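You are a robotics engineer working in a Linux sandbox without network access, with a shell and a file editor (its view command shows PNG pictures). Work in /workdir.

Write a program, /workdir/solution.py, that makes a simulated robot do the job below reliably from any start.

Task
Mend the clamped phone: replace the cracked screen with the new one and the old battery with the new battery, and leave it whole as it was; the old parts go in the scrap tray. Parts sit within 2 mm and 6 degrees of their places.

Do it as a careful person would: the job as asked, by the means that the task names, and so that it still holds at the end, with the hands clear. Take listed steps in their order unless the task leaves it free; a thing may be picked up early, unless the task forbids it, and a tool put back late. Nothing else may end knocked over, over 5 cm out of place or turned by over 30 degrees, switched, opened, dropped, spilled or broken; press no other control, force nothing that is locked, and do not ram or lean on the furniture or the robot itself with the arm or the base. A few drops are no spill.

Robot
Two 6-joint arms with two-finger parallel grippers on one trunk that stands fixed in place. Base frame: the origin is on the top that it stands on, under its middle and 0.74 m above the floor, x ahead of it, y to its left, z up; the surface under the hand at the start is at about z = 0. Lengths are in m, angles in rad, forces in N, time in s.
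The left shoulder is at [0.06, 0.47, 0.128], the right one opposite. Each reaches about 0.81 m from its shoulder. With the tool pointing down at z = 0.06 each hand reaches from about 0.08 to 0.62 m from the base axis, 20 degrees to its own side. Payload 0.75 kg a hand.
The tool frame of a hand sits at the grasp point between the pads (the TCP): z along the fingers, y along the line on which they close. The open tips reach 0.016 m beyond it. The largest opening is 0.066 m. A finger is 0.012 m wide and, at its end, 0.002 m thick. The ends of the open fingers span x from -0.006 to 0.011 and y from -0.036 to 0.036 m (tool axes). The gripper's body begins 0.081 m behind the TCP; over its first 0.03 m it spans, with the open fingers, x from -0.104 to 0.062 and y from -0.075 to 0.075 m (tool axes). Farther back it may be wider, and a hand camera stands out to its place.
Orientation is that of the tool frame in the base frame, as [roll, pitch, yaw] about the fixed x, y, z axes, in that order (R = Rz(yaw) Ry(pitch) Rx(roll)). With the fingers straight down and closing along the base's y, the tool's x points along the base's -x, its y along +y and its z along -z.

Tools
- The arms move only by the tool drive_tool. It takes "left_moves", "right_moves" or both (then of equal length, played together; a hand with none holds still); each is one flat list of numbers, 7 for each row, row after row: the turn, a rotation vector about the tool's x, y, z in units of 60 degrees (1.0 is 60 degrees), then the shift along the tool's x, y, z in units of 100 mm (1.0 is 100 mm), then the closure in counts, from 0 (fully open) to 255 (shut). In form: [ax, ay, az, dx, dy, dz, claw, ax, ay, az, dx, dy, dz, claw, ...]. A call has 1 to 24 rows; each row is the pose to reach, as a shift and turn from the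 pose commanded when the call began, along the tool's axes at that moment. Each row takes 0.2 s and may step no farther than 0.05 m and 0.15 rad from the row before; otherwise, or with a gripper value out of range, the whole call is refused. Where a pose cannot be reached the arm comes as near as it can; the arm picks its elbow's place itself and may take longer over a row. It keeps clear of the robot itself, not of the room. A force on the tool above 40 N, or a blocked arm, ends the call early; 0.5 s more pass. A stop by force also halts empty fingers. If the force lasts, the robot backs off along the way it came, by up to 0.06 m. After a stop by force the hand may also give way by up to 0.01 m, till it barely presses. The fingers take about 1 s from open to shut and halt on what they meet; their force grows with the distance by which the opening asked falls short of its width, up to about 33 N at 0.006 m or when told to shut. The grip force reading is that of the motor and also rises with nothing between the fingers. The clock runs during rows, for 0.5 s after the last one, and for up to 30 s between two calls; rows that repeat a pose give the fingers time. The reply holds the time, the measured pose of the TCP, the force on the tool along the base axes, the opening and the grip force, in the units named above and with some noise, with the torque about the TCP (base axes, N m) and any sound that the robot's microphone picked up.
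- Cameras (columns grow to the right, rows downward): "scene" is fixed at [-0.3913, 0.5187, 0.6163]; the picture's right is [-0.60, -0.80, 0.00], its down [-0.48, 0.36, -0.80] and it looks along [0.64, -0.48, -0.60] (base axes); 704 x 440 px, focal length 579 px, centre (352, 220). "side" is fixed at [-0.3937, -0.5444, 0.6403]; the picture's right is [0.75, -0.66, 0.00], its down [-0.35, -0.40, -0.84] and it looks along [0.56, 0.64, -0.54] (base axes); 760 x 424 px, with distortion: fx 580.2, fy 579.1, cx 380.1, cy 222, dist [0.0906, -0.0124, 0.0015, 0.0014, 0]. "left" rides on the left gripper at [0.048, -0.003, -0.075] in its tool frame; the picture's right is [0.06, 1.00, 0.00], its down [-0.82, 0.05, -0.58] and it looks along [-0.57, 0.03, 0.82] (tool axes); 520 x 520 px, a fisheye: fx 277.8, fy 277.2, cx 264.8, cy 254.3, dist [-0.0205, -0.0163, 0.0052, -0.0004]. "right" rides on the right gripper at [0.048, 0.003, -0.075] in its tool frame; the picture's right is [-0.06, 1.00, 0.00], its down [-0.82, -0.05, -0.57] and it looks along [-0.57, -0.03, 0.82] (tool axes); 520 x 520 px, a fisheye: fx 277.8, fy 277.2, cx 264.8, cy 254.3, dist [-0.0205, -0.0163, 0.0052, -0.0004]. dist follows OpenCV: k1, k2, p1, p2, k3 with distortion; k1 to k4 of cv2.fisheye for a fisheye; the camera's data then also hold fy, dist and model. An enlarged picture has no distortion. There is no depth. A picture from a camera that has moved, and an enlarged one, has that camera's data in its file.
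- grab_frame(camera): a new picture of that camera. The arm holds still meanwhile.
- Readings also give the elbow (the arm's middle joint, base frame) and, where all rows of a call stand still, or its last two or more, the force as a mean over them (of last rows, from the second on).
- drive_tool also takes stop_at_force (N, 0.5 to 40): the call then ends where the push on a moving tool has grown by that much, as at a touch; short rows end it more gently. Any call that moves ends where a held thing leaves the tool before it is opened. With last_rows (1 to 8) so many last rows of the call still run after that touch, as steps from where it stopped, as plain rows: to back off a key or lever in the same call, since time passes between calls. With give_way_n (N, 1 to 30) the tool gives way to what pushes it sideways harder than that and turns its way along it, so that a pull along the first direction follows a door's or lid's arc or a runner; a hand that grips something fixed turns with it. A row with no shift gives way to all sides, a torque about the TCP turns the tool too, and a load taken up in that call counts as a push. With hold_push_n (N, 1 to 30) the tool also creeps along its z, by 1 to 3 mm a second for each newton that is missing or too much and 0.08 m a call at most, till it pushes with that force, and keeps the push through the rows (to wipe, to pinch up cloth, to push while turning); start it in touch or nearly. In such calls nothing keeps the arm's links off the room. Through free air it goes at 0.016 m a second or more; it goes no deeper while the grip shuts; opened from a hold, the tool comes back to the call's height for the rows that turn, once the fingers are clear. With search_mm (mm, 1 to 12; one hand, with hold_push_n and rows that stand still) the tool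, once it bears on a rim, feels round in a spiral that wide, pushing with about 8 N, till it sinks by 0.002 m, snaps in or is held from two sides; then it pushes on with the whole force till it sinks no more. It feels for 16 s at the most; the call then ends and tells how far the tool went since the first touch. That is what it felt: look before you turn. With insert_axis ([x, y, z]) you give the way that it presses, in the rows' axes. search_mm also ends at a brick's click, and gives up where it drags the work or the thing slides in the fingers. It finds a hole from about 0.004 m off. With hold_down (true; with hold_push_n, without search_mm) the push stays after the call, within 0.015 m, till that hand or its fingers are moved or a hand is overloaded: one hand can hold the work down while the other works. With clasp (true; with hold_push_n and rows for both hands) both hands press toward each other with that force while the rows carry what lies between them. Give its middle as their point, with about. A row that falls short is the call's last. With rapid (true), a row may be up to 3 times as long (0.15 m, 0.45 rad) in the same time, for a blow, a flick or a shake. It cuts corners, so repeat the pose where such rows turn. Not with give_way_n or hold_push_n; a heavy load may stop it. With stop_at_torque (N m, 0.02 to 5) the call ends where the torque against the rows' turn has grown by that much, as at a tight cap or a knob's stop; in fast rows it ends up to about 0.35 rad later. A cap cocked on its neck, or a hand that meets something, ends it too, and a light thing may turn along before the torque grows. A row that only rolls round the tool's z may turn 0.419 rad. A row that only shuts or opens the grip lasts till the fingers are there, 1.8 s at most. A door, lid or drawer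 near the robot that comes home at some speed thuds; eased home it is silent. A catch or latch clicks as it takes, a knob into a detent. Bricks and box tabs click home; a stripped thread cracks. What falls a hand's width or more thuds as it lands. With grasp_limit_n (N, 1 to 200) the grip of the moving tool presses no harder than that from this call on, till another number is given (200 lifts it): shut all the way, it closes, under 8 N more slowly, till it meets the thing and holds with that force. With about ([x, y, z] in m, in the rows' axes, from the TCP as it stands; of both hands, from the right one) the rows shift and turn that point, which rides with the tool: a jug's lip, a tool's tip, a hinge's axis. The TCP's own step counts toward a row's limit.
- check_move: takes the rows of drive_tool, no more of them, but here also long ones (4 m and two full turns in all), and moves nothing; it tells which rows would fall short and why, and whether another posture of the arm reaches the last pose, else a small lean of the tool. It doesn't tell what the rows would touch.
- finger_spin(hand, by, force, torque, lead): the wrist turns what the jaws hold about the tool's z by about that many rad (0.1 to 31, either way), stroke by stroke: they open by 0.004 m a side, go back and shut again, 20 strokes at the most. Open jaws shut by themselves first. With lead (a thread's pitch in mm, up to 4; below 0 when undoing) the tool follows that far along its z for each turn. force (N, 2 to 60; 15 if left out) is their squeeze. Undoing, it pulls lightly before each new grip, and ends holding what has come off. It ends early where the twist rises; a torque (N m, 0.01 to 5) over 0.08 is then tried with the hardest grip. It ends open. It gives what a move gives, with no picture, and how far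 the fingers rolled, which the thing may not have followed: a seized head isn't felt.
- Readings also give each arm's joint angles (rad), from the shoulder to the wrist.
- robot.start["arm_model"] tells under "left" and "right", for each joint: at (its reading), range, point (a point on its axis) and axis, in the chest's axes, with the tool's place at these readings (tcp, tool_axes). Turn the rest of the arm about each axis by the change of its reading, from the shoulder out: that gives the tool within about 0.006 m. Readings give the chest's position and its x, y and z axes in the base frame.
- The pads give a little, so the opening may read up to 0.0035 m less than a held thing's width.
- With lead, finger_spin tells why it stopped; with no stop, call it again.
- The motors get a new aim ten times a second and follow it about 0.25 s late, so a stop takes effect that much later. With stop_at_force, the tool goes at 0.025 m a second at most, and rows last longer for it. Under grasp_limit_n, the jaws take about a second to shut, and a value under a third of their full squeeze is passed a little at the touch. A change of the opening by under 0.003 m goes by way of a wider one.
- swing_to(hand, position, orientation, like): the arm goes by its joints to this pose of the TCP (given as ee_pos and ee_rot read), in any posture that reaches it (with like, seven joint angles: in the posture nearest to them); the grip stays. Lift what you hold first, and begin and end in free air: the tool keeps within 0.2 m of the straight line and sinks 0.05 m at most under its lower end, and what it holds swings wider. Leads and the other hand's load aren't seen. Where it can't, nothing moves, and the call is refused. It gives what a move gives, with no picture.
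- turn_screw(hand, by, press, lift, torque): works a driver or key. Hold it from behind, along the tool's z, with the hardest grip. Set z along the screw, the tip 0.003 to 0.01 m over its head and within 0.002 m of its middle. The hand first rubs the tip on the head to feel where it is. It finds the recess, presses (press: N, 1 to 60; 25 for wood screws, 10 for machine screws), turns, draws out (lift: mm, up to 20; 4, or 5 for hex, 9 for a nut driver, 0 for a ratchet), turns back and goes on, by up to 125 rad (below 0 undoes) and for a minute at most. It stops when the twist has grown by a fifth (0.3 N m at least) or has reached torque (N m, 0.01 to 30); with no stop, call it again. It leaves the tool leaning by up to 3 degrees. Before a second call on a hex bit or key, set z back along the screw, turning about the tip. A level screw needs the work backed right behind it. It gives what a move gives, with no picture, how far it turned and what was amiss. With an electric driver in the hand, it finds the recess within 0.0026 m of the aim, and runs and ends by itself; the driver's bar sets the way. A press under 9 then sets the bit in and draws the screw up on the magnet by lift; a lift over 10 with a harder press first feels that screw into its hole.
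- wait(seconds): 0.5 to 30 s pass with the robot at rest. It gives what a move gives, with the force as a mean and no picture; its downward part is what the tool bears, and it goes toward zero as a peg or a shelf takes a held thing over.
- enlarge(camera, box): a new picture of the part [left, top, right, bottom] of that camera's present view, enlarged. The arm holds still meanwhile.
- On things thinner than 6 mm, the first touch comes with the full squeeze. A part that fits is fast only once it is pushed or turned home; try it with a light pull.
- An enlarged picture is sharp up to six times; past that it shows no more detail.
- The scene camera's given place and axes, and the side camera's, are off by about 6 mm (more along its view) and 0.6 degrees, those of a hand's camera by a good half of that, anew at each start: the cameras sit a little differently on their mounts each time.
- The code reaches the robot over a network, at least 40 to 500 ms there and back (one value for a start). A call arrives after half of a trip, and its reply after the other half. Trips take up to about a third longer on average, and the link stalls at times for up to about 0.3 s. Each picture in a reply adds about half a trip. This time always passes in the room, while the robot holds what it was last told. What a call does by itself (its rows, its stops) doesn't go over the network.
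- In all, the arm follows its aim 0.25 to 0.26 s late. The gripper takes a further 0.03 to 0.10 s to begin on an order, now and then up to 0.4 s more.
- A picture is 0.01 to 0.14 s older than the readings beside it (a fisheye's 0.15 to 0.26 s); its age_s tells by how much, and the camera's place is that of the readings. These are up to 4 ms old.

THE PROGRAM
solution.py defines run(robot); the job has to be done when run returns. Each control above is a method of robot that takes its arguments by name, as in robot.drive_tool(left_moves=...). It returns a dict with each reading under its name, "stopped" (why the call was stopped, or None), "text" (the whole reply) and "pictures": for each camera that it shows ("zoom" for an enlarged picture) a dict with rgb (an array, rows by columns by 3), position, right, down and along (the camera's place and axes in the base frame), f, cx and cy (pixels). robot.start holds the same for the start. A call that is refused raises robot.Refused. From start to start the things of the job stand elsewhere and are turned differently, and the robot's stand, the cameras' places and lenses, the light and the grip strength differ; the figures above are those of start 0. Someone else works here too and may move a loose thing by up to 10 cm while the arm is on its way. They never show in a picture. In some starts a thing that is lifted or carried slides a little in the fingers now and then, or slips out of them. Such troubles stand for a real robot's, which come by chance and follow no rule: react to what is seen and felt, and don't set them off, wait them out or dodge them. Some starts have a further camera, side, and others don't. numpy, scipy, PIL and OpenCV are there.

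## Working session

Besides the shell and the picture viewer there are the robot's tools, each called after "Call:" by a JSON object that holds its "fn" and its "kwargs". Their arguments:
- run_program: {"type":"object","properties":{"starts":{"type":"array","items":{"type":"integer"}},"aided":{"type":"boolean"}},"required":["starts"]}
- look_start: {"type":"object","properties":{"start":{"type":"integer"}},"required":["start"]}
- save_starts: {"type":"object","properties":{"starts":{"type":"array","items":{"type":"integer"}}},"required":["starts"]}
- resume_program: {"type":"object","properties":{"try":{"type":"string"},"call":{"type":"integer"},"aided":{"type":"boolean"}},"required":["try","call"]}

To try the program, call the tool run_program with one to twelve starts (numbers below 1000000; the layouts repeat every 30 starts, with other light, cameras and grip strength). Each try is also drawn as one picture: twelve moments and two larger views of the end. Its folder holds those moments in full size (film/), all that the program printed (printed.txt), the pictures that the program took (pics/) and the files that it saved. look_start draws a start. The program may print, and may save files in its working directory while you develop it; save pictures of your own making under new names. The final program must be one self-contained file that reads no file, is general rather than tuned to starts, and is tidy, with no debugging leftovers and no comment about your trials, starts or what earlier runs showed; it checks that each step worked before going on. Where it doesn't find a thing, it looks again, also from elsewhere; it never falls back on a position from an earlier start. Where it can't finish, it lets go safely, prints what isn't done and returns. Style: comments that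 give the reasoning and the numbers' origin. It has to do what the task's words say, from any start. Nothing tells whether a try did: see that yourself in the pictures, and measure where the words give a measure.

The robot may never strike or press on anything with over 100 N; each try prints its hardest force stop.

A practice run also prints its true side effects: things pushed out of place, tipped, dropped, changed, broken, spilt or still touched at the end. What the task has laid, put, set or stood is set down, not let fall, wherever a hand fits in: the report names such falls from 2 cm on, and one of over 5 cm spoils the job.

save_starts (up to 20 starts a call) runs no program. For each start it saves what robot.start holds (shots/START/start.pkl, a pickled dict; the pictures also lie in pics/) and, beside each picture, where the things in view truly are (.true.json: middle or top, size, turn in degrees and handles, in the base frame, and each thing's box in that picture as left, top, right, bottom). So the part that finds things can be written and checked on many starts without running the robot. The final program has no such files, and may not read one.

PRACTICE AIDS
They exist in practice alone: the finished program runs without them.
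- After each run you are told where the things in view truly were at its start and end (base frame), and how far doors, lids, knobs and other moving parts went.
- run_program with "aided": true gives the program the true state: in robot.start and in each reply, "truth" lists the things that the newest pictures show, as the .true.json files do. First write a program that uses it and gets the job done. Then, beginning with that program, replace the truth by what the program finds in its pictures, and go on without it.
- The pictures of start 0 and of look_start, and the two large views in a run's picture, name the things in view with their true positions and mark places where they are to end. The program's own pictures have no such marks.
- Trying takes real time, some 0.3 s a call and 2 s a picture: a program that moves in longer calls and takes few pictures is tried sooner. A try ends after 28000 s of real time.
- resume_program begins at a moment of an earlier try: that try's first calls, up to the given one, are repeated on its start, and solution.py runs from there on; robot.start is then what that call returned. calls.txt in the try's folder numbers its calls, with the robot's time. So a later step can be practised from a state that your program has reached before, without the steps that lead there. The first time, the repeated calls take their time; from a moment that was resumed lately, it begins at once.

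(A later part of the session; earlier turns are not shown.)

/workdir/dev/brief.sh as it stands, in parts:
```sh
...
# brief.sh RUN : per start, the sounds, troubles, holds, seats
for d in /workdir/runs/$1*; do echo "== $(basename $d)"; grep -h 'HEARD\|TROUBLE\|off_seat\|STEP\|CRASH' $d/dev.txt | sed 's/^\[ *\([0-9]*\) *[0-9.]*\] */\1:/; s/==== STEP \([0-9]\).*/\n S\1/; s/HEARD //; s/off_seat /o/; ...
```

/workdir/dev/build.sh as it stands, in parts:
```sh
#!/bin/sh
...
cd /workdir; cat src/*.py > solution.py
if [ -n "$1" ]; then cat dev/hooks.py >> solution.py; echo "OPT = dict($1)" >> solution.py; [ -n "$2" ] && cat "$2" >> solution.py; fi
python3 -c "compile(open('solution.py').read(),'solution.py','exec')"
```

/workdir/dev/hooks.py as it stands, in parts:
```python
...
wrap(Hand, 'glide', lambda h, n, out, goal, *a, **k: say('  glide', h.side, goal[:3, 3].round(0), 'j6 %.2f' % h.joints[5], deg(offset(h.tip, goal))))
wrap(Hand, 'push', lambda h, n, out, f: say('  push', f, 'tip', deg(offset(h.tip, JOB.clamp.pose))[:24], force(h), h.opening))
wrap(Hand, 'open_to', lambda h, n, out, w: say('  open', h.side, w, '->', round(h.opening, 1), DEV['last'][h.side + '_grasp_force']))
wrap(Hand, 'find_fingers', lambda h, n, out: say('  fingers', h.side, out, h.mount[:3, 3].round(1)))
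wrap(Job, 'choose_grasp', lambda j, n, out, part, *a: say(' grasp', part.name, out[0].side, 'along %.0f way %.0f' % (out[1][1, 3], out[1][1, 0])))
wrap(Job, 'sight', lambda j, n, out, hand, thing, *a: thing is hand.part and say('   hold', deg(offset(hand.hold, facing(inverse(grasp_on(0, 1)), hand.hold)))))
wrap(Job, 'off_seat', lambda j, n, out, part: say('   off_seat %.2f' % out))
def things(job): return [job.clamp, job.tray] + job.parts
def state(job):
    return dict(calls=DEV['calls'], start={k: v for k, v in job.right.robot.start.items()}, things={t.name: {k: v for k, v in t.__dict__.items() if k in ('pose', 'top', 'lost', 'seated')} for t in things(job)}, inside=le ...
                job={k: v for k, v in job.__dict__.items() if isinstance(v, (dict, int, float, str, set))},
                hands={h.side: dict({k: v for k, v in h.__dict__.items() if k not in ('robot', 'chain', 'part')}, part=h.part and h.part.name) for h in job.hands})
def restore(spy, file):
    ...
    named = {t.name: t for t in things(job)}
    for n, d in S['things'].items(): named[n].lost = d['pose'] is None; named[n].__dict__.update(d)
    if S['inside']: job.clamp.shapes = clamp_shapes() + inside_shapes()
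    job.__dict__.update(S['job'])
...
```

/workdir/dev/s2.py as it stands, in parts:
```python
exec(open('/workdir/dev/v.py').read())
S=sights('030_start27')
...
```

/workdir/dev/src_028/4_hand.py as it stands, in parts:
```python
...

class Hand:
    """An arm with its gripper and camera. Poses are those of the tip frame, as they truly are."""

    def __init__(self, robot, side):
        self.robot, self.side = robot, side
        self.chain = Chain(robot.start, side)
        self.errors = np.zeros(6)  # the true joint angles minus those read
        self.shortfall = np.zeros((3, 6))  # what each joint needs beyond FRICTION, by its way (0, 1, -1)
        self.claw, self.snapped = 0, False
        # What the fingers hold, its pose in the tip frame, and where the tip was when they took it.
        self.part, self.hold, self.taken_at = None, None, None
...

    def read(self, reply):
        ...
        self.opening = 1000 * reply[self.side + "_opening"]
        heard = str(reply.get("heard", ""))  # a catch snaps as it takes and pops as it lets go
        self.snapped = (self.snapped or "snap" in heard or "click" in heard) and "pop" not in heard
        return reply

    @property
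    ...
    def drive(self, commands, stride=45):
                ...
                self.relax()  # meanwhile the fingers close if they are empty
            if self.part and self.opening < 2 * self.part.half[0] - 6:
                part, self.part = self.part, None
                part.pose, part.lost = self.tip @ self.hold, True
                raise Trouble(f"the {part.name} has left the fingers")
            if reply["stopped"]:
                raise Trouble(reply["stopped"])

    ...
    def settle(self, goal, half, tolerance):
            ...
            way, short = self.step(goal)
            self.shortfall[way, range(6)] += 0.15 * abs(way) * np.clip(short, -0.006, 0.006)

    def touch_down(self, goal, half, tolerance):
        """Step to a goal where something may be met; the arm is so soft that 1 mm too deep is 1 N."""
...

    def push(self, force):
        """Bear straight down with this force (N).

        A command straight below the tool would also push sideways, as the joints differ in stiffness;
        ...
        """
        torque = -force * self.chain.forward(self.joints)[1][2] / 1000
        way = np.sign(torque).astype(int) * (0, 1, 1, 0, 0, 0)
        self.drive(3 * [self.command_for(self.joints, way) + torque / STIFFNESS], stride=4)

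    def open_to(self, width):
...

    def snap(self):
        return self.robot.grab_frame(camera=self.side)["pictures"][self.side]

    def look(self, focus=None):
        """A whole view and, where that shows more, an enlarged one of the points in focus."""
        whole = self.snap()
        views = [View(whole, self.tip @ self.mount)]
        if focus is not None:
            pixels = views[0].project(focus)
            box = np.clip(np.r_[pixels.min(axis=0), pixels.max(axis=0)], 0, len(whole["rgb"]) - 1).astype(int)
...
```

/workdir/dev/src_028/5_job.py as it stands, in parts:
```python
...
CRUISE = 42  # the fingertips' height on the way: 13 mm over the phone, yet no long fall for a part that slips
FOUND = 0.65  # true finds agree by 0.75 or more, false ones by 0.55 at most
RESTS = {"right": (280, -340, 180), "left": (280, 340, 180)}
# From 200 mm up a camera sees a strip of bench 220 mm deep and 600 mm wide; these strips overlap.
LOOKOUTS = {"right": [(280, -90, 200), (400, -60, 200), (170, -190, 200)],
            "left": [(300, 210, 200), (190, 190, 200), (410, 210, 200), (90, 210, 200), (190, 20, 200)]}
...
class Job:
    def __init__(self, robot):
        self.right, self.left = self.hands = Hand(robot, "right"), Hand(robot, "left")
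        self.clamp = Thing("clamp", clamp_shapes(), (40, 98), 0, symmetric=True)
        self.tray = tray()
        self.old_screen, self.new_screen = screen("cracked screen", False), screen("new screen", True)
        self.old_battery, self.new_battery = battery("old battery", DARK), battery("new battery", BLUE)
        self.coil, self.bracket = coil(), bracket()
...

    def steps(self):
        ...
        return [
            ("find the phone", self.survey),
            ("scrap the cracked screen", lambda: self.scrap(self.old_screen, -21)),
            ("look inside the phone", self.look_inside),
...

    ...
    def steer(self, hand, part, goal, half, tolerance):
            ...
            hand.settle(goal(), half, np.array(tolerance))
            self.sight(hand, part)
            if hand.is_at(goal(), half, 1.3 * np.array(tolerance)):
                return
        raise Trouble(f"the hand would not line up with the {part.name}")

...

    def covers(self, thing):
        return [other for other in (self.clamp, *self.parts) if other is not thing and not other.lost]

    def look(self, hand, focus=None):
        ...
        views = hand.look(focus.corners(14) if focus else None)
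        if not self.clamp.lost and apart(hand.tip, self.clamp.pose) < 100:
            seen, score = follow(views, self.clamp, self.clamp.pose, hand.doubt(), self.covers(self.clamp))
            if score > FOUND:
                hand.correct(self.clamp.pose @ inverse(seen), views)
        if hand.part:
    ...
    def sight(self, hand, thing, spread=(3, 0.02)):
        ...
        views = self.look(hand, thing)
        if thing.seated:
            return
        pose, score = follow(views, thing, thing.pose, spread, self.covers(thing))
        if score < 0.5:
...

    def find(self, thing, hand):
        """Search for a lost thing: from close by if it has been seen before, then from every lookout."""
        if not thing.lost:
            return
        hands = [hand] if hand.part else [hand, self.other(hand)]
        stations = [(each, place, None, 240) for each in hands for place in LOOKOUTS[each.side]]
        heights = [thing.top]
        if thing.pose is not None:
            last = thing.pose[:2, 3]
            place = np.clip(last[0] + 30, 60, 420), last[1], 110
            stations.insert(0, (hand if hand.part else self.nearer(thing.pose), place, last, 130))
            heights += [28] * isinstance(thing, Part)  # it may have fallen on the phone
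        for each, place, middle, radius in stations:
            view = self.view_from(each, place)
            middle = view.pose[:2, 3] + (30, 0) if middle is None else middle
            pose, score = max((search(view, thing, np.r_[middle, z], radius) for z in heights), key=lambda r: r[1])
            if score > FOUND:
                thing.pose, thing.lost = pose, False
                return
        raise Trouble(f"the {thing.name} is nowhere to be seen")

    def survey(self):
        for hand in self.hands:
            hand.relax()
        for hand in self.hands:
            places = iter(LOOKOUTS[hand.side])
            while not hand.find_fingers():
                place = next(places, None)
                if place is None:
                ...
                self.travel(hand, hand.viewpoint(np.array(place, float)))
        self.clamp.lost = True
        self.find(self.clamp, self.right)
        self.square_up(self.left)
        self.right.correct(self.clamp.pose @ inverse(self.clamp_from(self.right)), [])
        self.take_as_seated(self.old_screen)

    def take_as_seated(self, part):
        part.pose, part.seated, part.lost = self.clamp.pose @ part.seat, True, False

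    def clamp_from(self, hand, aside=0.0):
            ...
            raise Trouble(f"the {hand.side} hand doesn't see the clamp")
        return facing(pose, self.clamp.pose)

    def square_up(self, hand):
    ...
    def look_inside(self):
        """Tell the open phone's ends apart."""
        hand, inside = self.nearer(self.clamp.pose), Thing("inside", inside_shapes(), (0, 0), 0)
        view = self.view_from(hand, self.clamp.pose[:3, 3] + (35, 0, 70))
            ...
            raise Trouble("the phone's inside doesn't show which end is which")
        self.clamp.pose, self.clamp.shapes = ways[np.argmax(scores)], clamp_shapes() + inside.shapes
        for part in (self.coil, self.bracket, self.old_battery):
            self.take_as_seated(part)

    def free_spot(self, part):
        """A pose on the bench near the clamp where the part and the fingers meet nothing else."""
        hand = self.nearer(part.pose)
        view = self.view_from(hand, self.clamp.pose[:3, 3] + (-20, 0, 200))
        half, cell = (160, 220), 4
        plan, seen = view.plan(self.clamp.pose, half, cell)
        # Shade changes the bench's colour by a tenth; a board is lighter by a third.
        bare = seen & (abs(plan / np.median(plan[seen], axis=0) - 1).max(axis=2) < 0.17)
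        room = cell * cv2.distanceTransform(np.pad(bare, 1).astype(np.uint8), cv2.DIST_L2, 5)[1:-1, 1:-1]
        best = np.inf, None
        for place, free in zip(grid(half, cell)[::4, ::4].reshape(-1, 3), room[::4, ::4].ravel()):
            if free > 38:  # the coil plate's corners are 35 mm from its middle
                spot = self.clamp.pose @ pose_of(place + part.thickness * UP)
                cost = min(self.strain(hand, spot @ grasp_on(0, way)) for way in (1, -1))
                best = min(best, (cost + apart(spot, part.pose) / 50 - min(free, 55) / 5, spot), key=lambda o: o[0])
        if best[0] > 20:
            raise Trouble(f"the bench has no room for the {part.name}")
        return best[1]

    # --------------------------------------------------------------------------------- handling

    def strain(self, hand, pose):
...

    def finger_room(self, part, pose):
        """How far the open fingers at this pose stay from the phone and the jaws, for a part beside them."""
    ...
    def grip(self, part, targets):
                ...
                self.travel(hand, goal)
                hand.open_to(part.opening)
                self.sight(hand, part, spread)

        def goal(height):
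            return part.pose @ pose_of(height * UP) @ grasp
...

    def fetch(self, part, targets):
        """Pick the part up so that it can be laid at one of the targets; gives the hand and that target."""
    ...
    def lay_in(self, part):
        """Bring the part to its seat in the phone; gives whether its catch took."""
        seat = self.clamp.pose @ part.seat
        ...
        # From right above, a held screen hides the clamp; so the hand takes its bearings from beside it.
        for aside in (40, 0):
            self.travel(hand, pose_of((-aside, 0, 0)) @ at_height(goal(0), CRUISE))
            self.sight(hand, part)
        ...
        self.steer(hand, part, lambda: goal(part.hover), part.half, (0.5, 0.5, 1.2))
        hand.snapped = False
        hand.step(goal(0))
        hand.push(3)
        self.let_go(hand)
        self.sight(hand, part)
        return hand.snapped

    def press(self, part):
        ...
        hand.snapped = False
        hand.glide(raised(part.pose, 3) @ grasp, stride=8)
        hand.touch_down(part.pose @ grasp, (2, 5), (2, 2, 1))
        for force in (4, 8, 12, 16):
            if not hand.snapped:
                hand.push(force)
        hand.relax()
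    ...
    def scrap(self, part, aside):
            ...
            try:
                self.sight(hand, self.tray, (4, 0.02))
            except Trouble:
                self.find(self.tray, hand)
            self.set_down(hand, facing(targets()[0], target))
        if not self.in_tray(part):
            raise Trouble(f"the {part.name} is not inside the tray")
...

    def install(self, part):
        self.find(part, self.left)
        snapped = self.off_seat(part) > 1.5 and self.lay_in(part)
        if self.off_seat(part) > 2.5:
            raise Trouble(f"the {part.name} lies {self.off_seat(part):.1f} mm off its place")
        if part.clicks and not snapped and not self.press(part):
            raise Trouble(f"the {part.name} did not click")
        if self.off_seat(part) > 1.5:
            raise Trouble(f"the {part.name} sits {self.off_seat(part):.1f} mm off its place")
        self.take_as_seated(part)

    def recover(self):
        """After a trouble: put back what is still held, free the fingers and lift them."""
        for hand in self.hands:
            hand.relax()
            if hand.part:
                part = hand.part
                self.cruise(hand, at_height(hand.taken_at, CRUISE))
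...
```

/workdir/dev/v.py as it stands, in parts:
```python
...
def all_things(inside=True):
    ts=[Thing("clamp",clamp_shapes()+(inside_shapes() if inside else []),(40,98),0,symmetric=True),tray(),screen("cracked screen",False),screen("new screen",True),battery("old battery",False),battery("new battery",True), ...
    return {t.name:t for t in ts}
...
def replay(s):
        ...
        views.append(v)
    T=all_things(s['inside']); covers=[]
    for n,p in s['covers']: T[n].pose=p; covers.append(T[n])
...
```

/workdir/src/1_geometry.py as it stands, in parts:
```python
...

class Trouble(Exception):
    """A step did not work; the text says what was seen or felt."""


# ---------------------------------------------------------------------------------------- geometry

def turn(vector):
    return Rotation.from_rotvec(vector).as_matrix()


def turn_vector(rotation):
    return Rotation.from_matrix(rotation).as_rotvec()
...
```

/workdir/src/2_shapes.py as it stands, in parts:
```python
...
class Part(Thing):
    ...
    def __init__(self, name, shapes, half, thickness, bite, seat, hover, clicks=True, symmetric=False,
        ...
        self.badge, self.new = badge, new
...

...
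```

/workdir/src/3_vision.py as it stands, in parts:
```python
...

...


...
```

View /workdir/dev/m1.png

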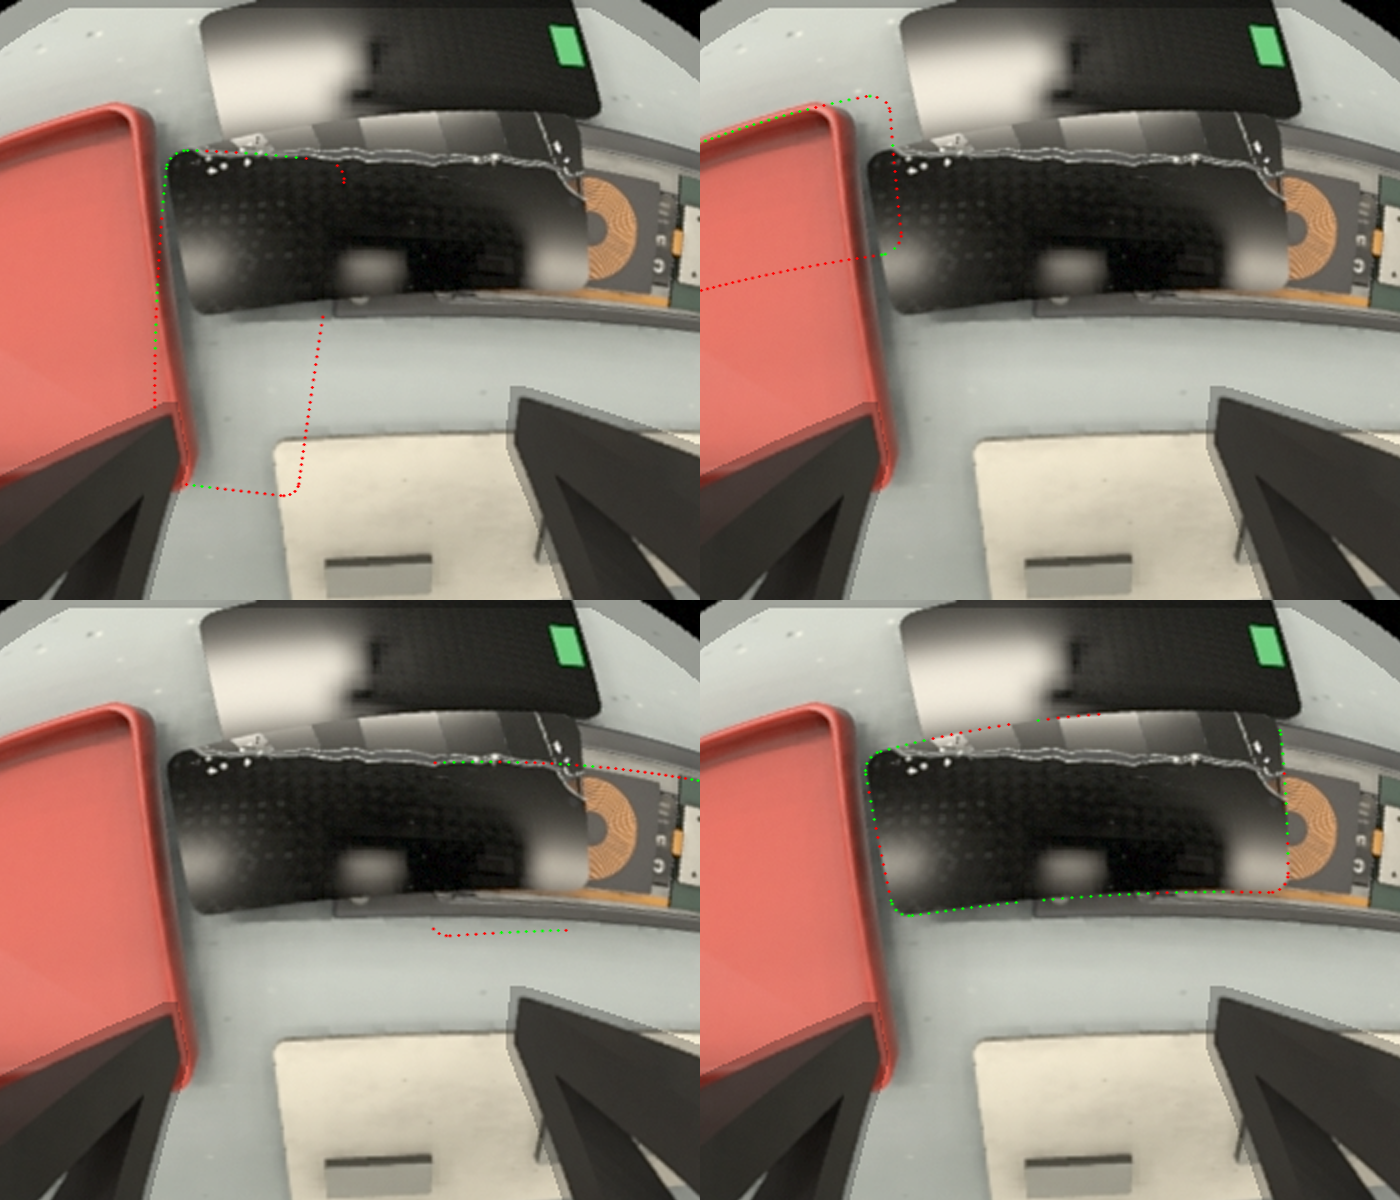

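```bash
cd /workdir; cat > /tmp/ed2.py <<'E'
exec(open('/workdir/dev/sub.py').read())
sub('src/4_hand.py',[
('''class Hand:
    """An arm with its gripper and camera. Poses are those of the tip frame, as they truly are."""

    def __init__(self, robot, side):
        self.robot, self.side = robot, side
''','''class Ear:
    """Listens to the phone's catches, which snap as they take and pop as they let go."""

    snapped = False

    def hear(self, reply):
        heard = str(reply.get("heard", ""))
        self.snapped = (self.snapped or "snap" in heard or "click" in heard) and "pop" not in heard


class Hand:
    """An arm with its gripper and camera. Poses are those of the tip frame, as they truly are."""

    def __init__(self, robot, side, ear):
        self.robot, self.side, self.ear = robot, side, ear
'''),
("        self.claw, self.snapped = 0, False\n","        self.claw = 0\n"),
('''        heard = str(reply.get("heard", ""))  # a catch snaps as it takes and pops as it lets go
        self.snapped = (self.snapped or "snap" in heard or "click" in heard) and "pop" not in heard
        return reply
''','''        self.ear.hear(reply)
        return reply

    def check_hold(self):
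        if self.part and self.opening < 2 * self.part.half[0] - 6:
            part, self.part = self.part, None
            part.pose, part.lost = self.tip @ self.hold, True
            raise Trouble(f"the {part.name} has left the fingers")
'''),
('''            if self.part and self.opening < 2 * self.part.half[0] - 6:
                part, self.part = self.part, None
                part.pose, part.lost = self.tip @ self.hold, True
                raise Trouble(f"the {part.name} has left the fingers")
            if reply["stopped"]:
                raise''','''            self.check_hold()
            if reply["stopped"]:
                raise'''),
('''            self.shortfall[way, range(6)] += 0.15 * abs(way) * np.clip(short, -0.006, 0.006)
''','''            self.shortfall[way, range(6)] += 0.15 * abs(way) * np.clip(short, -0.006, 0.006)
            self.shortfall = np.clip(self.shortfall, -0.005, 0.005)  # any more is an obstacle, not friction
'''),
('''    def push(self, force):
        """Bear straight down with this force (N).
''','''    def push(self, force, goal=None):
        """Bear straight down with this force (N), here or on the way to a goal.
'''),
('''        torque = -force * self.chain.forward(self.joints)[1][2] / 1000
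        way = np.sign(torque).astype(int) * (0, 1, 1, 0, 0, 0)
        self.drive(3 * [self.command_for(self.joints, way) + torque / STIFFNESS], stride=4)
''','''        joints = self.joints if goal is None else self.joints_for(goal)
        torque = -force * self.chain.forward(joints)[1][2] / 1000
        way = np.where((0, 1, 1, 0, 0, 0), np.sign(torque), way_of(joints - self.joints)).astype(int)
        self.drive(3 * [self.command_for(joints, way) + torque / STIFFNESS], stride=4)
'''),
('''    def snap(self):
        return self.robot''','''    def snap(self):
        """A picture from the arm at rest; it is older than the readings, and at times the joints creep on."""
        for _ in range(5):
            before = self.tip
            self.read(self.robot.wait(seconds=0.5))
            self.check_hold()
            if np.linalg.norm((self.tip - before)[:3, 3]) < 0.2:
                break
        return self.robot'''),
])

sub('src/5_job.py',[
('''        self.right, self.left = self.hands = Hand(robot, "right"), Hand(robot, "left")
        self.clamp = Thing("clamp", clamp_shapes(), (40, 98), 0, symmetric=True)
''','''        self.ear = Ear()
        self.right, self.left = self.hands = Hand(robot, "right", self.ear), Hand(robot, "left", self.ear)
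        self.clamp = Thing("clamp", clamp_shapes(), (40, 98), symmetric=True)
'''),
('battery("old battery", DARK), battery("new battery", BLUE)','battery("old battery", False), battery("new battery", True)'),
('''            ("find the phone", self.survey),
''','''            ("find the phone, the tray and the spares", self.survey),
'''),
('''    def covers(self, thing):
        return [other for other in (self.clamp, *self.parts) if other is not thing and not other.lost]
''','''    def others(self, thing):
        return [other for other in (self.clamp, self.tray, *self.parts) if other is not thing and not other.lost]
'''),
('''        if not self.clamp.lost and apart(hand.tip, self.clamp.pose) < 100:
            seen, score = follow(views, self.clamp, self.clamp.pose, hand.doubt(), self.covers(self.clamp))
            if score > FOUND:
''','''        if self.clamp.fixed and apart(hand.tip, self.clamp.pose) < 80 + hand.tip[2, 3] / 2:
            seen, score = follow(views, self.clamp, self.clamp.pose, hand.doubt(), self.others(self.clamp))
            if score > 0.55:
'''),
("        if thing.seated:\n","        if thing.fixed:\n"),
("spread, self.covers(thing))","spread, self.others(thing))"),
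])
between('src/5_job.py','    def find(self','    def survey','''    def find(self, thing, hand):
        """Search for a lost thing: from close by if it has been seen before, then from every lookout."""
        if thing.lost and thing.pose is not None:
            self.search_near(thing)
        for each in (hand, self.other(hand)):
            for place in LOOKOUTS[each.side]:
                if thing.lost:
                    view = self.view_from(each, place)
                    pose, score = search(view, thing, np.r_[view.pose[:2, 3] + (30, 0), thing.top], 240, self.others(thing))
                    if score > FOUND:
                        thing.pose, thing.lost = pose, False
        if thing.lost:
            raise Trouble(f"the {thing.name} is nowhere to be seen")

    def search_near(self, thing):
        last, best = thing.pose[:2, 3], (None, 0)
        heights = [thing.top] + [17, 28] * isinstance(thing, Part)  # it may lean on the phone or lie on it
        for ahead, aside, height in CLOSE_LOOKS:
            view = self.view_from(self.nearer(thing.pose), (np.clip(last[0] + ahead, 60, 420), last[1] + aside, height))
            best = max([best] + [search(view, thing, np.r_[last, z], 130, self.others(thing)) for z in heights], key=score_of)
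            if best[1] > 0.85:
                break
        if best[1] > FOUND:
            thing.pose, thing.lost = best[0], False

''')
sub('src/5_job.py',[
('''        self.clamp.lost = True
        self.find(self.clamp, self.right)
        self.square_up(self.left)
        self.right.correct(self.clamp.pose @ inverse(self.clamp_from(self.right)), [])
        self.take_as_seated(self.old_screen)

    def take_as_seated(self, part):
        part.pose, part.seated, part.lost = self.clamp.pose @ part.seat, True, False
''','''        if not self.clamp.fixed:
            self.clamp.lost = True
            self.find(self.clamp, self.right)
            self.square_up(self.left)
            self.right.correct(self.clamp.pose @ inverse(self.clamp_from(self.right)), [])
            self.clamp.fixed = True
            self.take_as_seated(self.old_screen)
        self.find(self.tray, self.right)
        self.find(self.new_battery, self.left)
        self.find(self.new_screen, self.left)

    def take_as_seated(self, part):
        part.pose, part.fixed, part.lost = self.clamp.pose @ part.seat, True, False
        self.ear.snapped = False
'''),
('''        return facing(pose, self.clamp.pose)
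''','''        return facing(pose, np.eye(4))
'''),
('Thing("inside", inside_shapes(), (0, 0), 0)','Thing("inside", inside_shapes())'),
("        self.clamp.pose, self.clamp.shapes = ways[np.argmax(scores)], clamp_shapes() + inside.shapes\n",
 "        self.clamp.pose = ways[np.argmax(scores)]\n        self.clamp.shapes += inside.shapes\n"),
('''LOOKOUTS = {''','''CLOSE_LOOKS = [(30, 0, 110), (0, 50, 140), (60, -50, 140)]
LOOKOUTS = {'''),
])
between('src/5_job.py','    def free_spot','    # ---------------------------------------------------------------------------------'+' handling','''    def free_spot(self, part):
        """A pose on the bench near the clamp where the part and the fingers meet nothing else."""
        hand, half, cell = self.nearer(part.pose), (240, 240), 4
        needed = max(np.linalg.norm(part.half) + 4, part.half[0] + 15)  # the open fingers stand out by 15 mm
        for back, aside in ((20, 0), (110, 0), (0, 120), (0, -120)):
            view = self.view_from(hand, self.clamp.pose[:3, 3] + (-back, aside, 200))
            plan, seen = view.plan(self.clamp.pose, half, cell)
            # Shade changes the bench's colour by a tenth; a board is lighter by a third.
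            bare = seen & (abs(plan / np.median(plan[seen], axis=0) - 1).max(axis=2) < 0.17)
            room = cell * cv2.distanceTransform(np.pad(bare, 1).astype(np.uint8), cv2.DIST_L2, 5)[1:-1, 1:-1]
            best = np.inf, None
            for place, free in zip(grid(half, cell)[::3, ::3].reshape(-1, 3), room[::3, ::3].ravel()):
                if free > needed:
                    spot = self.clamp.pose @ pose_of(place + part.thickness * UP)
                    cost = min(self.strain(hand, spot @ grasp_on(0, way)) for way in (1, -1))
                    best = min(best, (cost + apart(spot, part.pose) / 50 - min(free, 55) / 5, spot), key=cost_of)
            if best[0] < 15:
                return best[1]
        raise Trouble(f"the bench has no room for the {part.name}")

''')
between('src/5_job.py','    def finger_room','    def fetch','''    def free_depth(self, part, grasp):
        """How far the open fingers can get down the part's sides before they meet something else."""
        if part.fixed:
            return part.bite
        others = self.others(part)
        fingers_room, part_room = ((points[:, 2] - ground(others, points)).min() for points in (
            carry(part.pose @ grasp, finger_points(part.opening)), carry(part.pose, part.underside)))
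        return min(part.bite, fingers_room - np.clip(part_room, -10, 0))  # its height may be seen too low

    def choose_grasp(self, part, targets):
        """The hand and the grasp that serve best both where the part lies and at one of the targets."""
        options = []
        for along in np.arange(-10, 11) / 10 * (part.half[1] - 12) if part.half[1] > 30 else [0]:
            for way in (1, -1):
                grasp = grasp_on(along, way)
                depth = self.free_depth(part, grasp)
                cost = abs(along) / 4 + 20 * (depth < FIRM_DEPTH) + 3 * min(part.bite - depth, 2)
                cost += 20 * any(abs(along - other) < 12 for other in part.blocked)
                options += [(cost, hand, grasp) for hand in self.hands]
        best = np.inf, None, None
        for cost, hand, grasp in sorted(options, key=cost_of):
            if cost < best[0]:
                cost += self.strain(hand, part.pose @ grasp) + min(self.strain(hand, pose @ grasp) for pose in targets)
                best = min(best, (cost, hand, grasp), key=cost_of)
        if best[1] is None:
            raise Trouble(f"no hand can take the {part.name} where it lies")
        return best[1:]

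    def approach(self, part, targets):
        """Bring an open hand over a place on the part where the fingers have room; gives hand and grasp."""
        spread, drags = (4, 0.04), 0
        for looks in range(10):
            hand, grasp = self.choose_grasp(part, targets)
            goal = at_height(part.pose @ grasp, max(CRUISE, part.corners()[:, 2].max() + 12, part.pose[2, 3] + 25))
            if not looks or not hand.is_at(goal, (20, 20), 15):
                self.travel(hand, goal)
                hand.open_to(part.opening)
                self.sight(hand, part, spread)
                spread = (2, 0.02)
            elif self.free_depth(part, grasp) < FIRM_DEPTH or any(abs(grasp[1, 3] - other) < 12 for other in part.blocked):
                self.drag_clear(hand, part, grasp)
            else:
                return hand, grasp
        raise Trouble(f"the fingers find no room beside the {part.name}")

    def drag_clear(self, hand, part, grasp):
        """Slide the part under the shut fingertips: away from what stands higher beside it, and downhill."""
        around = carry(part.pose, grid(part.half + 14, 2).reshape(-1, 3))
        excess = np.clip(ground(self.others(part), around) - around[:, 2] + 2, 0, 10)
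        away = excess @ unit(part.pose[:3, 3] - around) / 200 + 10 * part.pose[:3, 2] - (0.1, 0, 0)
        way = unit(away * (1, 1, 0))
        start = pose_of(carry(part.pose, np.clip(part.pose[:3, :3].T @ way * 100, -part.half[0] / 2, part.half[0] / 2) * (1, 1, 0)),
                        level(part.pose @ grasp @ np.diag([1, -1, -1, 1]))[:3, :3] @ pointing_down(0))
        hand.open_to(0)
        hand.glide(raised(start, 4), stride=8)
        hand.touch_down(start, (2, 5), (2, 2, 1))
        for distance in range(0, 31, 5):
            hand.push(3, at_height(pose_of(distance * way) @ start, hand.tip[2, 3]))
        part.pose, part.lost, part.blocked = pose_of((hand.tip - start)[:3, 3]) @ part.pose, True, []
        hand.glide(at_height(hand.tip, CRUISE + 8), stride=8)
        hand.open_to(FULL_OPENING)
        self.find(part, hand)

    def grip(self, part, targets):
        """Close a hand on the part, and give that hand."""
        hand, grasp = self.approach(part, targets)

        def goal(height):
            return part.pose @ pose_of(height * UP) @ grasp

        tips = part.half[0], 5
        hand.glide(goal(8))
        self.sight(hand, part)
        self.steer(hand, part, lambda: goal(3), tips, (0.7, 1.2, 1.0))
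        for _ in range(2):
            hand.touch_down(goal(-part.bite), tips, (1.5, 2, 0.6))
            self.sight(hand, part)
            depth = -offset(hand.tip, part.pose)[2]
            if abs(depth - part.bite) < 0.7:
                break
        # Where the tips have landed on what the part lies on, the depth is seen as 2.7 to 3.7 mm.
        if not 2.2 < depth < part.bite + 0.9:
            if depth < part.bite and not part.fixed:
                part.blocked.append(grasp[1, 3])
            raise Trouble(f"the fingertips are {depth:.1f} mm down the sides of the {part.name}")
        part.fixed = False
        hand.open_to(0)
        # The pads give, so the opening reads up to 3.5 mm under the part's width.
        if not -4 < hand.opening - 2 * part.half[0] < 1:
            raise Trouble(f"the fingers closed to {hand.opening:.1f} mm on the {part.name}")
        hand.part, hand.hold, hand.taken_at, part.blocked = part, inverse(hand.tip) @ part.pose, hand.tip, []
        return hand

''')
sub('src/2_shapes.py',[("        self.badge, self.new = badge, new\n","        self.badge, self.new = badge, new\n        self.blocked = []  # places along it where the fingers have met something unknown\n")])
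sub('src/3_vision.py',[('''def score_of(find):
    return find[1]


''','')])
sub('src/1_geometry.py',[('''class Trouble(Exception):
    """A step did not work; the text says what was seen or felt."""
''','''class Trouble(Exception):
    """A step did not work; the text says what was seen or felt."""


def score_of(find):
    return find[1]


def cost_of(option):
    return option[0]
''')])
sub('src/5_job.py',[
("FOUND = 0.65","FIRM_DEPTH = 2.8\nFOUND = 0.65"),
('''        hand.relax()
        hand.open_to(part.opening)
        hand.glide(at_height(hand.tip, CRUISE + 8), stride=8)

    def set_down''','''        hand.open_to(part.opening)
        hand.glide(at_height(hand.tip, CRUISE + 8), stride=8)

    def set_down'''),
('''"""Bring the part to its seat in the phone; gives whether its catch took."""''','''"""Bring the part to its seat in the phone."""'''),
("        for aside in (40, 0):\n","        for aside in (40, 0) if part is self.new_screen else (0,):\n"),
('''        hand.snapped = False
        hand.step(goal(0))
        hand.push(3)
        self.let_go(hand)
        self.sight(hand, part)
        return hand.snapped
''','''        # Any move may land a mm or two aside, so the last one is checked too. The fingers open while
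        # they still bear down, as that keeps the part between its guides.
        for _ in range(4):
            hand.step(goal(0))
            if self.ear.snapped or hand.is_at(goal(0), part.half, (0.9, 0.9, 2.5)):
                hand.push(3)
                if self.ear.snapped or hand.is_at(goal(0), part.half, (1.1, 1.1, 2.5)):
                    break
        self.let_go(hand)
        self.sight(hand, part)
'''),
("        hand.snapped = False\n        hand.glide(raised(part.pose, 3)","        hand.glide(raised(part.pose, 3)"),
("            if not hand.snapped:\n","            if not self.ear.snapped:\n"),
('''        self.sight(hand, part)
        return hand.snapped
''','''        self.sight(hand, part)
'''),
('''            try:
                self.sight(hand, self.tray, (4, 0.02))
            except Trouble:
                self.find(self.tray, hand)
''','''            self.sight(hand, self.tray, (4, 0.02))
'''),
])
between('src/5_job.py','    def install','    def recover','''    def install(self, part):
        def is_home():
            if part.clicks:
                return self.ear.snapped and self.off_seat(part) < 2.5
            return self.off_seat(part) < 1.5

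        self.find(part, self.left)
        if not is_home():
            self.lay_in(part)
        if part.clicks and not self.ear.snapped and self.off_seat(part) < 2.5:
            self.press(part)
        if not is_home():
            silence = " and has not clicked" * (part.clicks and not self.ear.snapped)
            raise Trouble(f"the {part.name} lies {self.off_seat(part):.1f} mm off its place{silence}")
        self.take_as_seated(part)

''')
sub('dev/hooks.py',[
("lambda h, n, out, f: say('  push', f,","lambda h, n, out, f, *g: say('  push', f,"),
("if k in ('pose', 'top', 'lost', 'seated')","if k in ('pose', 'top', 'lost', 'fixed', 'blocked')"),
("if k not in ('robot', 'chain', 'part')","if k not in ('robot', 'chain', 'part', 'ear')"),
("named[n].__dict__.update(d)\n","named[n].__dict__.update(d); named[n].fixed = d.get('fixed', d.get('seated') or n == 'clamp')\n"),
("job.clamp.shapes = clamp_shapes() + inside_shapes()","job.clamp.shapes += inside_shapes()"),
("wrap(Job, 'off_seat'","wrap(Job, 'drag_clear', lambda j, n, out, hand, part, *a: say('DRAGGED', part.name, DEV['truth'].get(part.name, {}).get('centre')))\nwrap(Hand, 'step', lambda h, n, out, goal: OPT.get('steps') and say('    step', deg(offset(h.tip, goal))))\nwrap(Job, 'off_seat'"),
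("'along %.0f way %.0f' % (out[1][1, 3], out[1][1, 0])","'along %.0f way %.0f depth %.1f' % (out[1][1, 3], out[1][1, 0], j.free_depth(part, out[1]))"),
])
sub('dev/v.py',[("(40,98),0,symmetric=True)","(40,98),symmetric=True)"),("    T=all_things(s['inside']); covers=[]","    T=all_things(s['inside']); covers=[]; T['clamp'].fixed=s['call']>20")])
E
python3 /tmp/ed2.py; sed -i "s/grep -h 'HEARD/grep -h 'DRAGGED\\\\|HEARD/" dev/brief.sh; dev/build.sh 'draw=1,draw_below=0.8,steps=1'; grep -n "seated\b" src/*.py; cat runs/029_start11/calls.txt | sed -n 1,5p; dev/log.sh 029_start11 258 330 | grep -v 'glide\|errors' | cut -c1-170
```

```text
src/5_job.py:163:            self.take_as_seated(self.old_screen)
src/5_job.py:168:    def take_as_seated(self, part):
src/5_job.py:207:            self.take_as_seated(part)
src/5_job.py:450:        self.take_as_seated(part)
1 0.8 s swing_to
2 1.6 s swing_to
3 1.6 s grab_frame
4 1.9 s grab_frame
5 5.1 s drive_tool
[258 357.4] follow clamp 0.96 moved [-0.22 -0.05 -0.18] [0.1 0.1 -0.1] 
[258 357.4] follow bracket 1.00 moved [0.21 -0.32 -0.35] [0.8 -0.2 -0.1] in clamp [0.18 35.14 27] [0.7 -0.3 -0.1]
[258 357.4] off_seat 0.51
[258 357.4] off_seat 0.51
[258 357.4] ==== STEP 8 put back the coil plate
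[258 357.4] off_seat 137.83
[258 357.4] grasp coil plate left along -0 way 1
[260 362.6] open left 48.6 -> 49.0 0.1
[262 362.6] follow coil plate 0.88 moved [-0.19 -0.18 -0.28] [-0.1 -0 -0] in clamp [-96.25 84.86 3.54] [0.4 0 -0]
[262 362.6] grasp coil plate left along -0 way 1
[265 366.4] follow coil plate 0.91 moved [0.32 0.57 0.87] [0.5 -0.2 -0] in clamp [-95.93 85.42 4.42] [0.9 -0.2 -0]
[266 368.4] settle left 1 [-0.23 0.24 -0.73] [0 -0 -0.2]
[268 368.4] follow coil plate 0.82 moved [-0.53 0.2 -0.12] [-1.6 0.1 0.1] in clamp [-96.46 85.63 4.3] [-0.7 -0.1 0.1]
[269 370.5] touch left 1 [1.11 -0.27 -0.36] [-0.1 0.2 -0.1]
[271 370.5] follow coil plate 0.89 moved [-0.04 -0.75 -0.33] [0.9 0.1 -0.1] in clamp [-96.5 84.88 3.97] [0.2 -0 0]
[272 372.7] open left 0 -> 41.6 32.9
[273 374.5] STOPPED stopped in row 6 (left hand): the held thing left the tool; the commanded pose is now the measured one
[274 375.3] !!!! TROUBLE the coil plate has left the fingers
[276 377.4] open right 66.0 -> 65.8 0.0
[278 379.4] open left 6.0 -> 6.2 0.0
[280 383.6] open left 66.0 -> 66.1 0.1
[280 383.6] ==== STEP 8 put back the coil plate
[284 392.8] search coil plate 1.00 (([92.3, 148.1, 3.5]), (-0.4), (0.7)) [0.096, 0.144, 0.002]
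[284 392.8] search coil plate 1.00 (([92.3, 148.1, 3.6]), (179.6), (0.8)) [0.096, 0.144, 0.002]
[284 392.8] off_seat 136.65
[284 392.8] grasp coil plate left along -0 way 1
[288 406.4] open left 48.6 -> 48.8 0.2
[290 406.4] follow coil plate 0.89 moved [0.26 2.21 0.14] [0.9 0.5 -0.2] in clamp [-96.2 84.85 3.62] [0.4 0.1 0.1]
[290 406.4] grasp coil plate left along -0 way 1
[293 410.1] follow coil plate 0.78 moved [0.06 0.34 1.46] [0.7 0.1 -0.2] in clamp [-96.14 85.18 5.09] [1.1 0.2 -0.1]
[296 415.4] settle left 3 [0.18 -0.02 0.06] [-0.1 0.2 0.2]
[298 415.4] follow coil plate 0.91 moved [-0.41 -0.36 -1.02] [-0.7 -0.1 0] in clamp [-96.55 84.84 4.06] [0.4 0 -0]
[300 419.0] touch left 2 [-0.38 0.34 -0.3] [0.1 -0.1 0.2]
[302 419.0] follow coil plate 0.95 moved [0.05 0.14 0.06] [-0.1 -0 0.1] in clamp [-96.5 84.98 4.12] [0.3 0 0]
[303 421.3] open left 0 -> 41.7 33.4
[306 425.7] follow coil plate 1.00 moved [0.35 -0.21 -0.07] [-0.5 0.1 -0] in clamp [-96.1 85.11 47.97] [0 0.1 0]
[306 425.7] hold [0.08 0.47 3.59] [-0.4 0.1 0.1]
[307 428.2] STOPPED stopped in row 7 (left hand): the held thing left the tool; the commanded pose is now the measured one
[308 428.9] !!!! TROUBLE the coil plate has left the fingers
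[310 430.7] open right 66.0 -> 65.8 0.1
[312 432.6] open left 6.1 -> 5.9 0.1
[314 436.2] open left 66.0 -> 66.2 0.1
[314 436.2] ==== STEP 8 put back the coil plate
[318 444.6] follow clamp 0.95 moved [0.26 -1.57 0.01] [-0.1 -0 0.1] 
[318 444.6] search coil plate 0.78 (([132.1, 82.4, 6.3]), (0.5), (1.7)) [0.137, 0.077, 0.006]
[318 444.6] search coil plate 0.47 (([132 , 82.4, 6.7]), (104.9), (1.1)) [0.137, 0.077, 0.006]
[318 444.6] off_seat 66.51
[318 444.6] grasp coil plate left along -0 way 1
[322 458.6] open left 48.6 -> 48.9 0.0
[324 458.6] follow clamp 0.96 moved [0.5 1.75 0.64] [0.1 -0.3 -0] 
[324 458.6] follow coil plate 0.74 moved [-0.68 -0.04 1.12] [0.5 -7.4 -0.8] in clamp [-56.62 17.33 7.43] [0.3 -9 0.4]
[324 458.6] grasp coil plate left along -0 way 1
[327 462.8] follow clamp 0.91 moved [0.19 0.02 0.11] [-0.1 -0 -0] 
[327 462.8] follow coil plate 0.68 moved [-0.07 0.1 0.22] [0.2 -0.3 -0.1] in clamp [-56.73 17.43 7.64] [0.5 -9.3 0.3]
[329 466.6] settle left 2 [0.17 -0.65 0.22] [0.2 0.1 0.1]
```

```bash
cd /workdir; dev/build.sh 'draw=1,steps=1,first=8,last=8,state="/workdir/runs/029_start11/state8_314.pkl"'
```

```text
(no output)
```

Call:
{"fn": "resume_program", "kwargs": {"try": "029_start11", "call": 314, "aided": true}}

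```text
start 11: the program ran to its end; ended at 746 s after 172 calls; force stops 0; side effects: none; picture: runs/031_start11/film.png
truly, at the start (base frame, m): new battery middle [0.314, 0.317, 0.014], turned -86.0 degrees; new screen middle [0.25, 0.408, 0.007], turned 10.0 degrees; cracked screen middle [0.193, 0.06, 0.027], turned -90.0 degrees; scrap top [0.218, -0.185, 0.004], turned -90.0 degrees; parts board middle [0.333, 0.06, 0.006], turned -90.0 degrees; leaflet middle [0.516, 0.088, 0.133], turned -95.0 degrees; scrap tray middle [0.218, -0.185, 0.012], turned -90.0 degrees; parts board middle [0.272, 0.315, 0.006], turned -86.0 degrees; front shell middle [0.286, 0.615, 0.011], turned -90.0 degrees; earpiece middle [0.225, 0.57, 0.007], turned -90.0 degrees; parts board middle [0.223, 0.615, 0.006], turned -90.0 degrees; key mat middle [0.161, 0.575, 0.015], turned -90.0 degrees; display window middle [0.225, 0.655, 0.013], turned -90.0 degrees; small display middle [0.161, 0.66, 0.014], turned -90.0 degrees; leaflet middle [0.467, 0.82, 0.133], turned -90.0 degrees
truly, at the end (base frame, m): new battery middle [0.193, 0.055, 0.023], turned -90.0 degrees; connector bracket middle [0.193, 0.095, 0.025], turned -90.0 degrees; coil plate middle [0.193, 0.049, 0.025], turned -90.0 degrees; new screen middle [0.25, 0.408, 0.007], turned 10.0 degrees; cracked screen middle [0.198, -0.185, 0.007], turned -90.0 degrees; old battery middle [0.254, -0.18, 0.006], turned -90.0 degrees; scrap top [0.218, -0.185, 0.004], turned -90.0 degrees; parts board middle [0.272, 0.315, 0.006], turned -86.0 degrees; scrap tray middle [0.218, -0.185, 0.012], turned -90.0 degrees; key mat middle [0.161, 0.575, 0.015], turned -90.0 degrees; front shell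 middle [0.286, 0.615, 0.011], turned -90.0 degrees; parts board middle [0.333, 0.06, 0.006], turned -90.0 degrees; parts board middle [0.223, 0.615, 0.006], turned -90.0 degrees; leaflet middle [0.516, 0.088, 0.133], turned -95.0 degrees; display window middle [0.225, 0.655, 0.013], turned -90.0 degrees; small display middle [0.161, 0.66, 0.014], turned -90.0 degrees
The phone is mended.
486 END cpu 56
```

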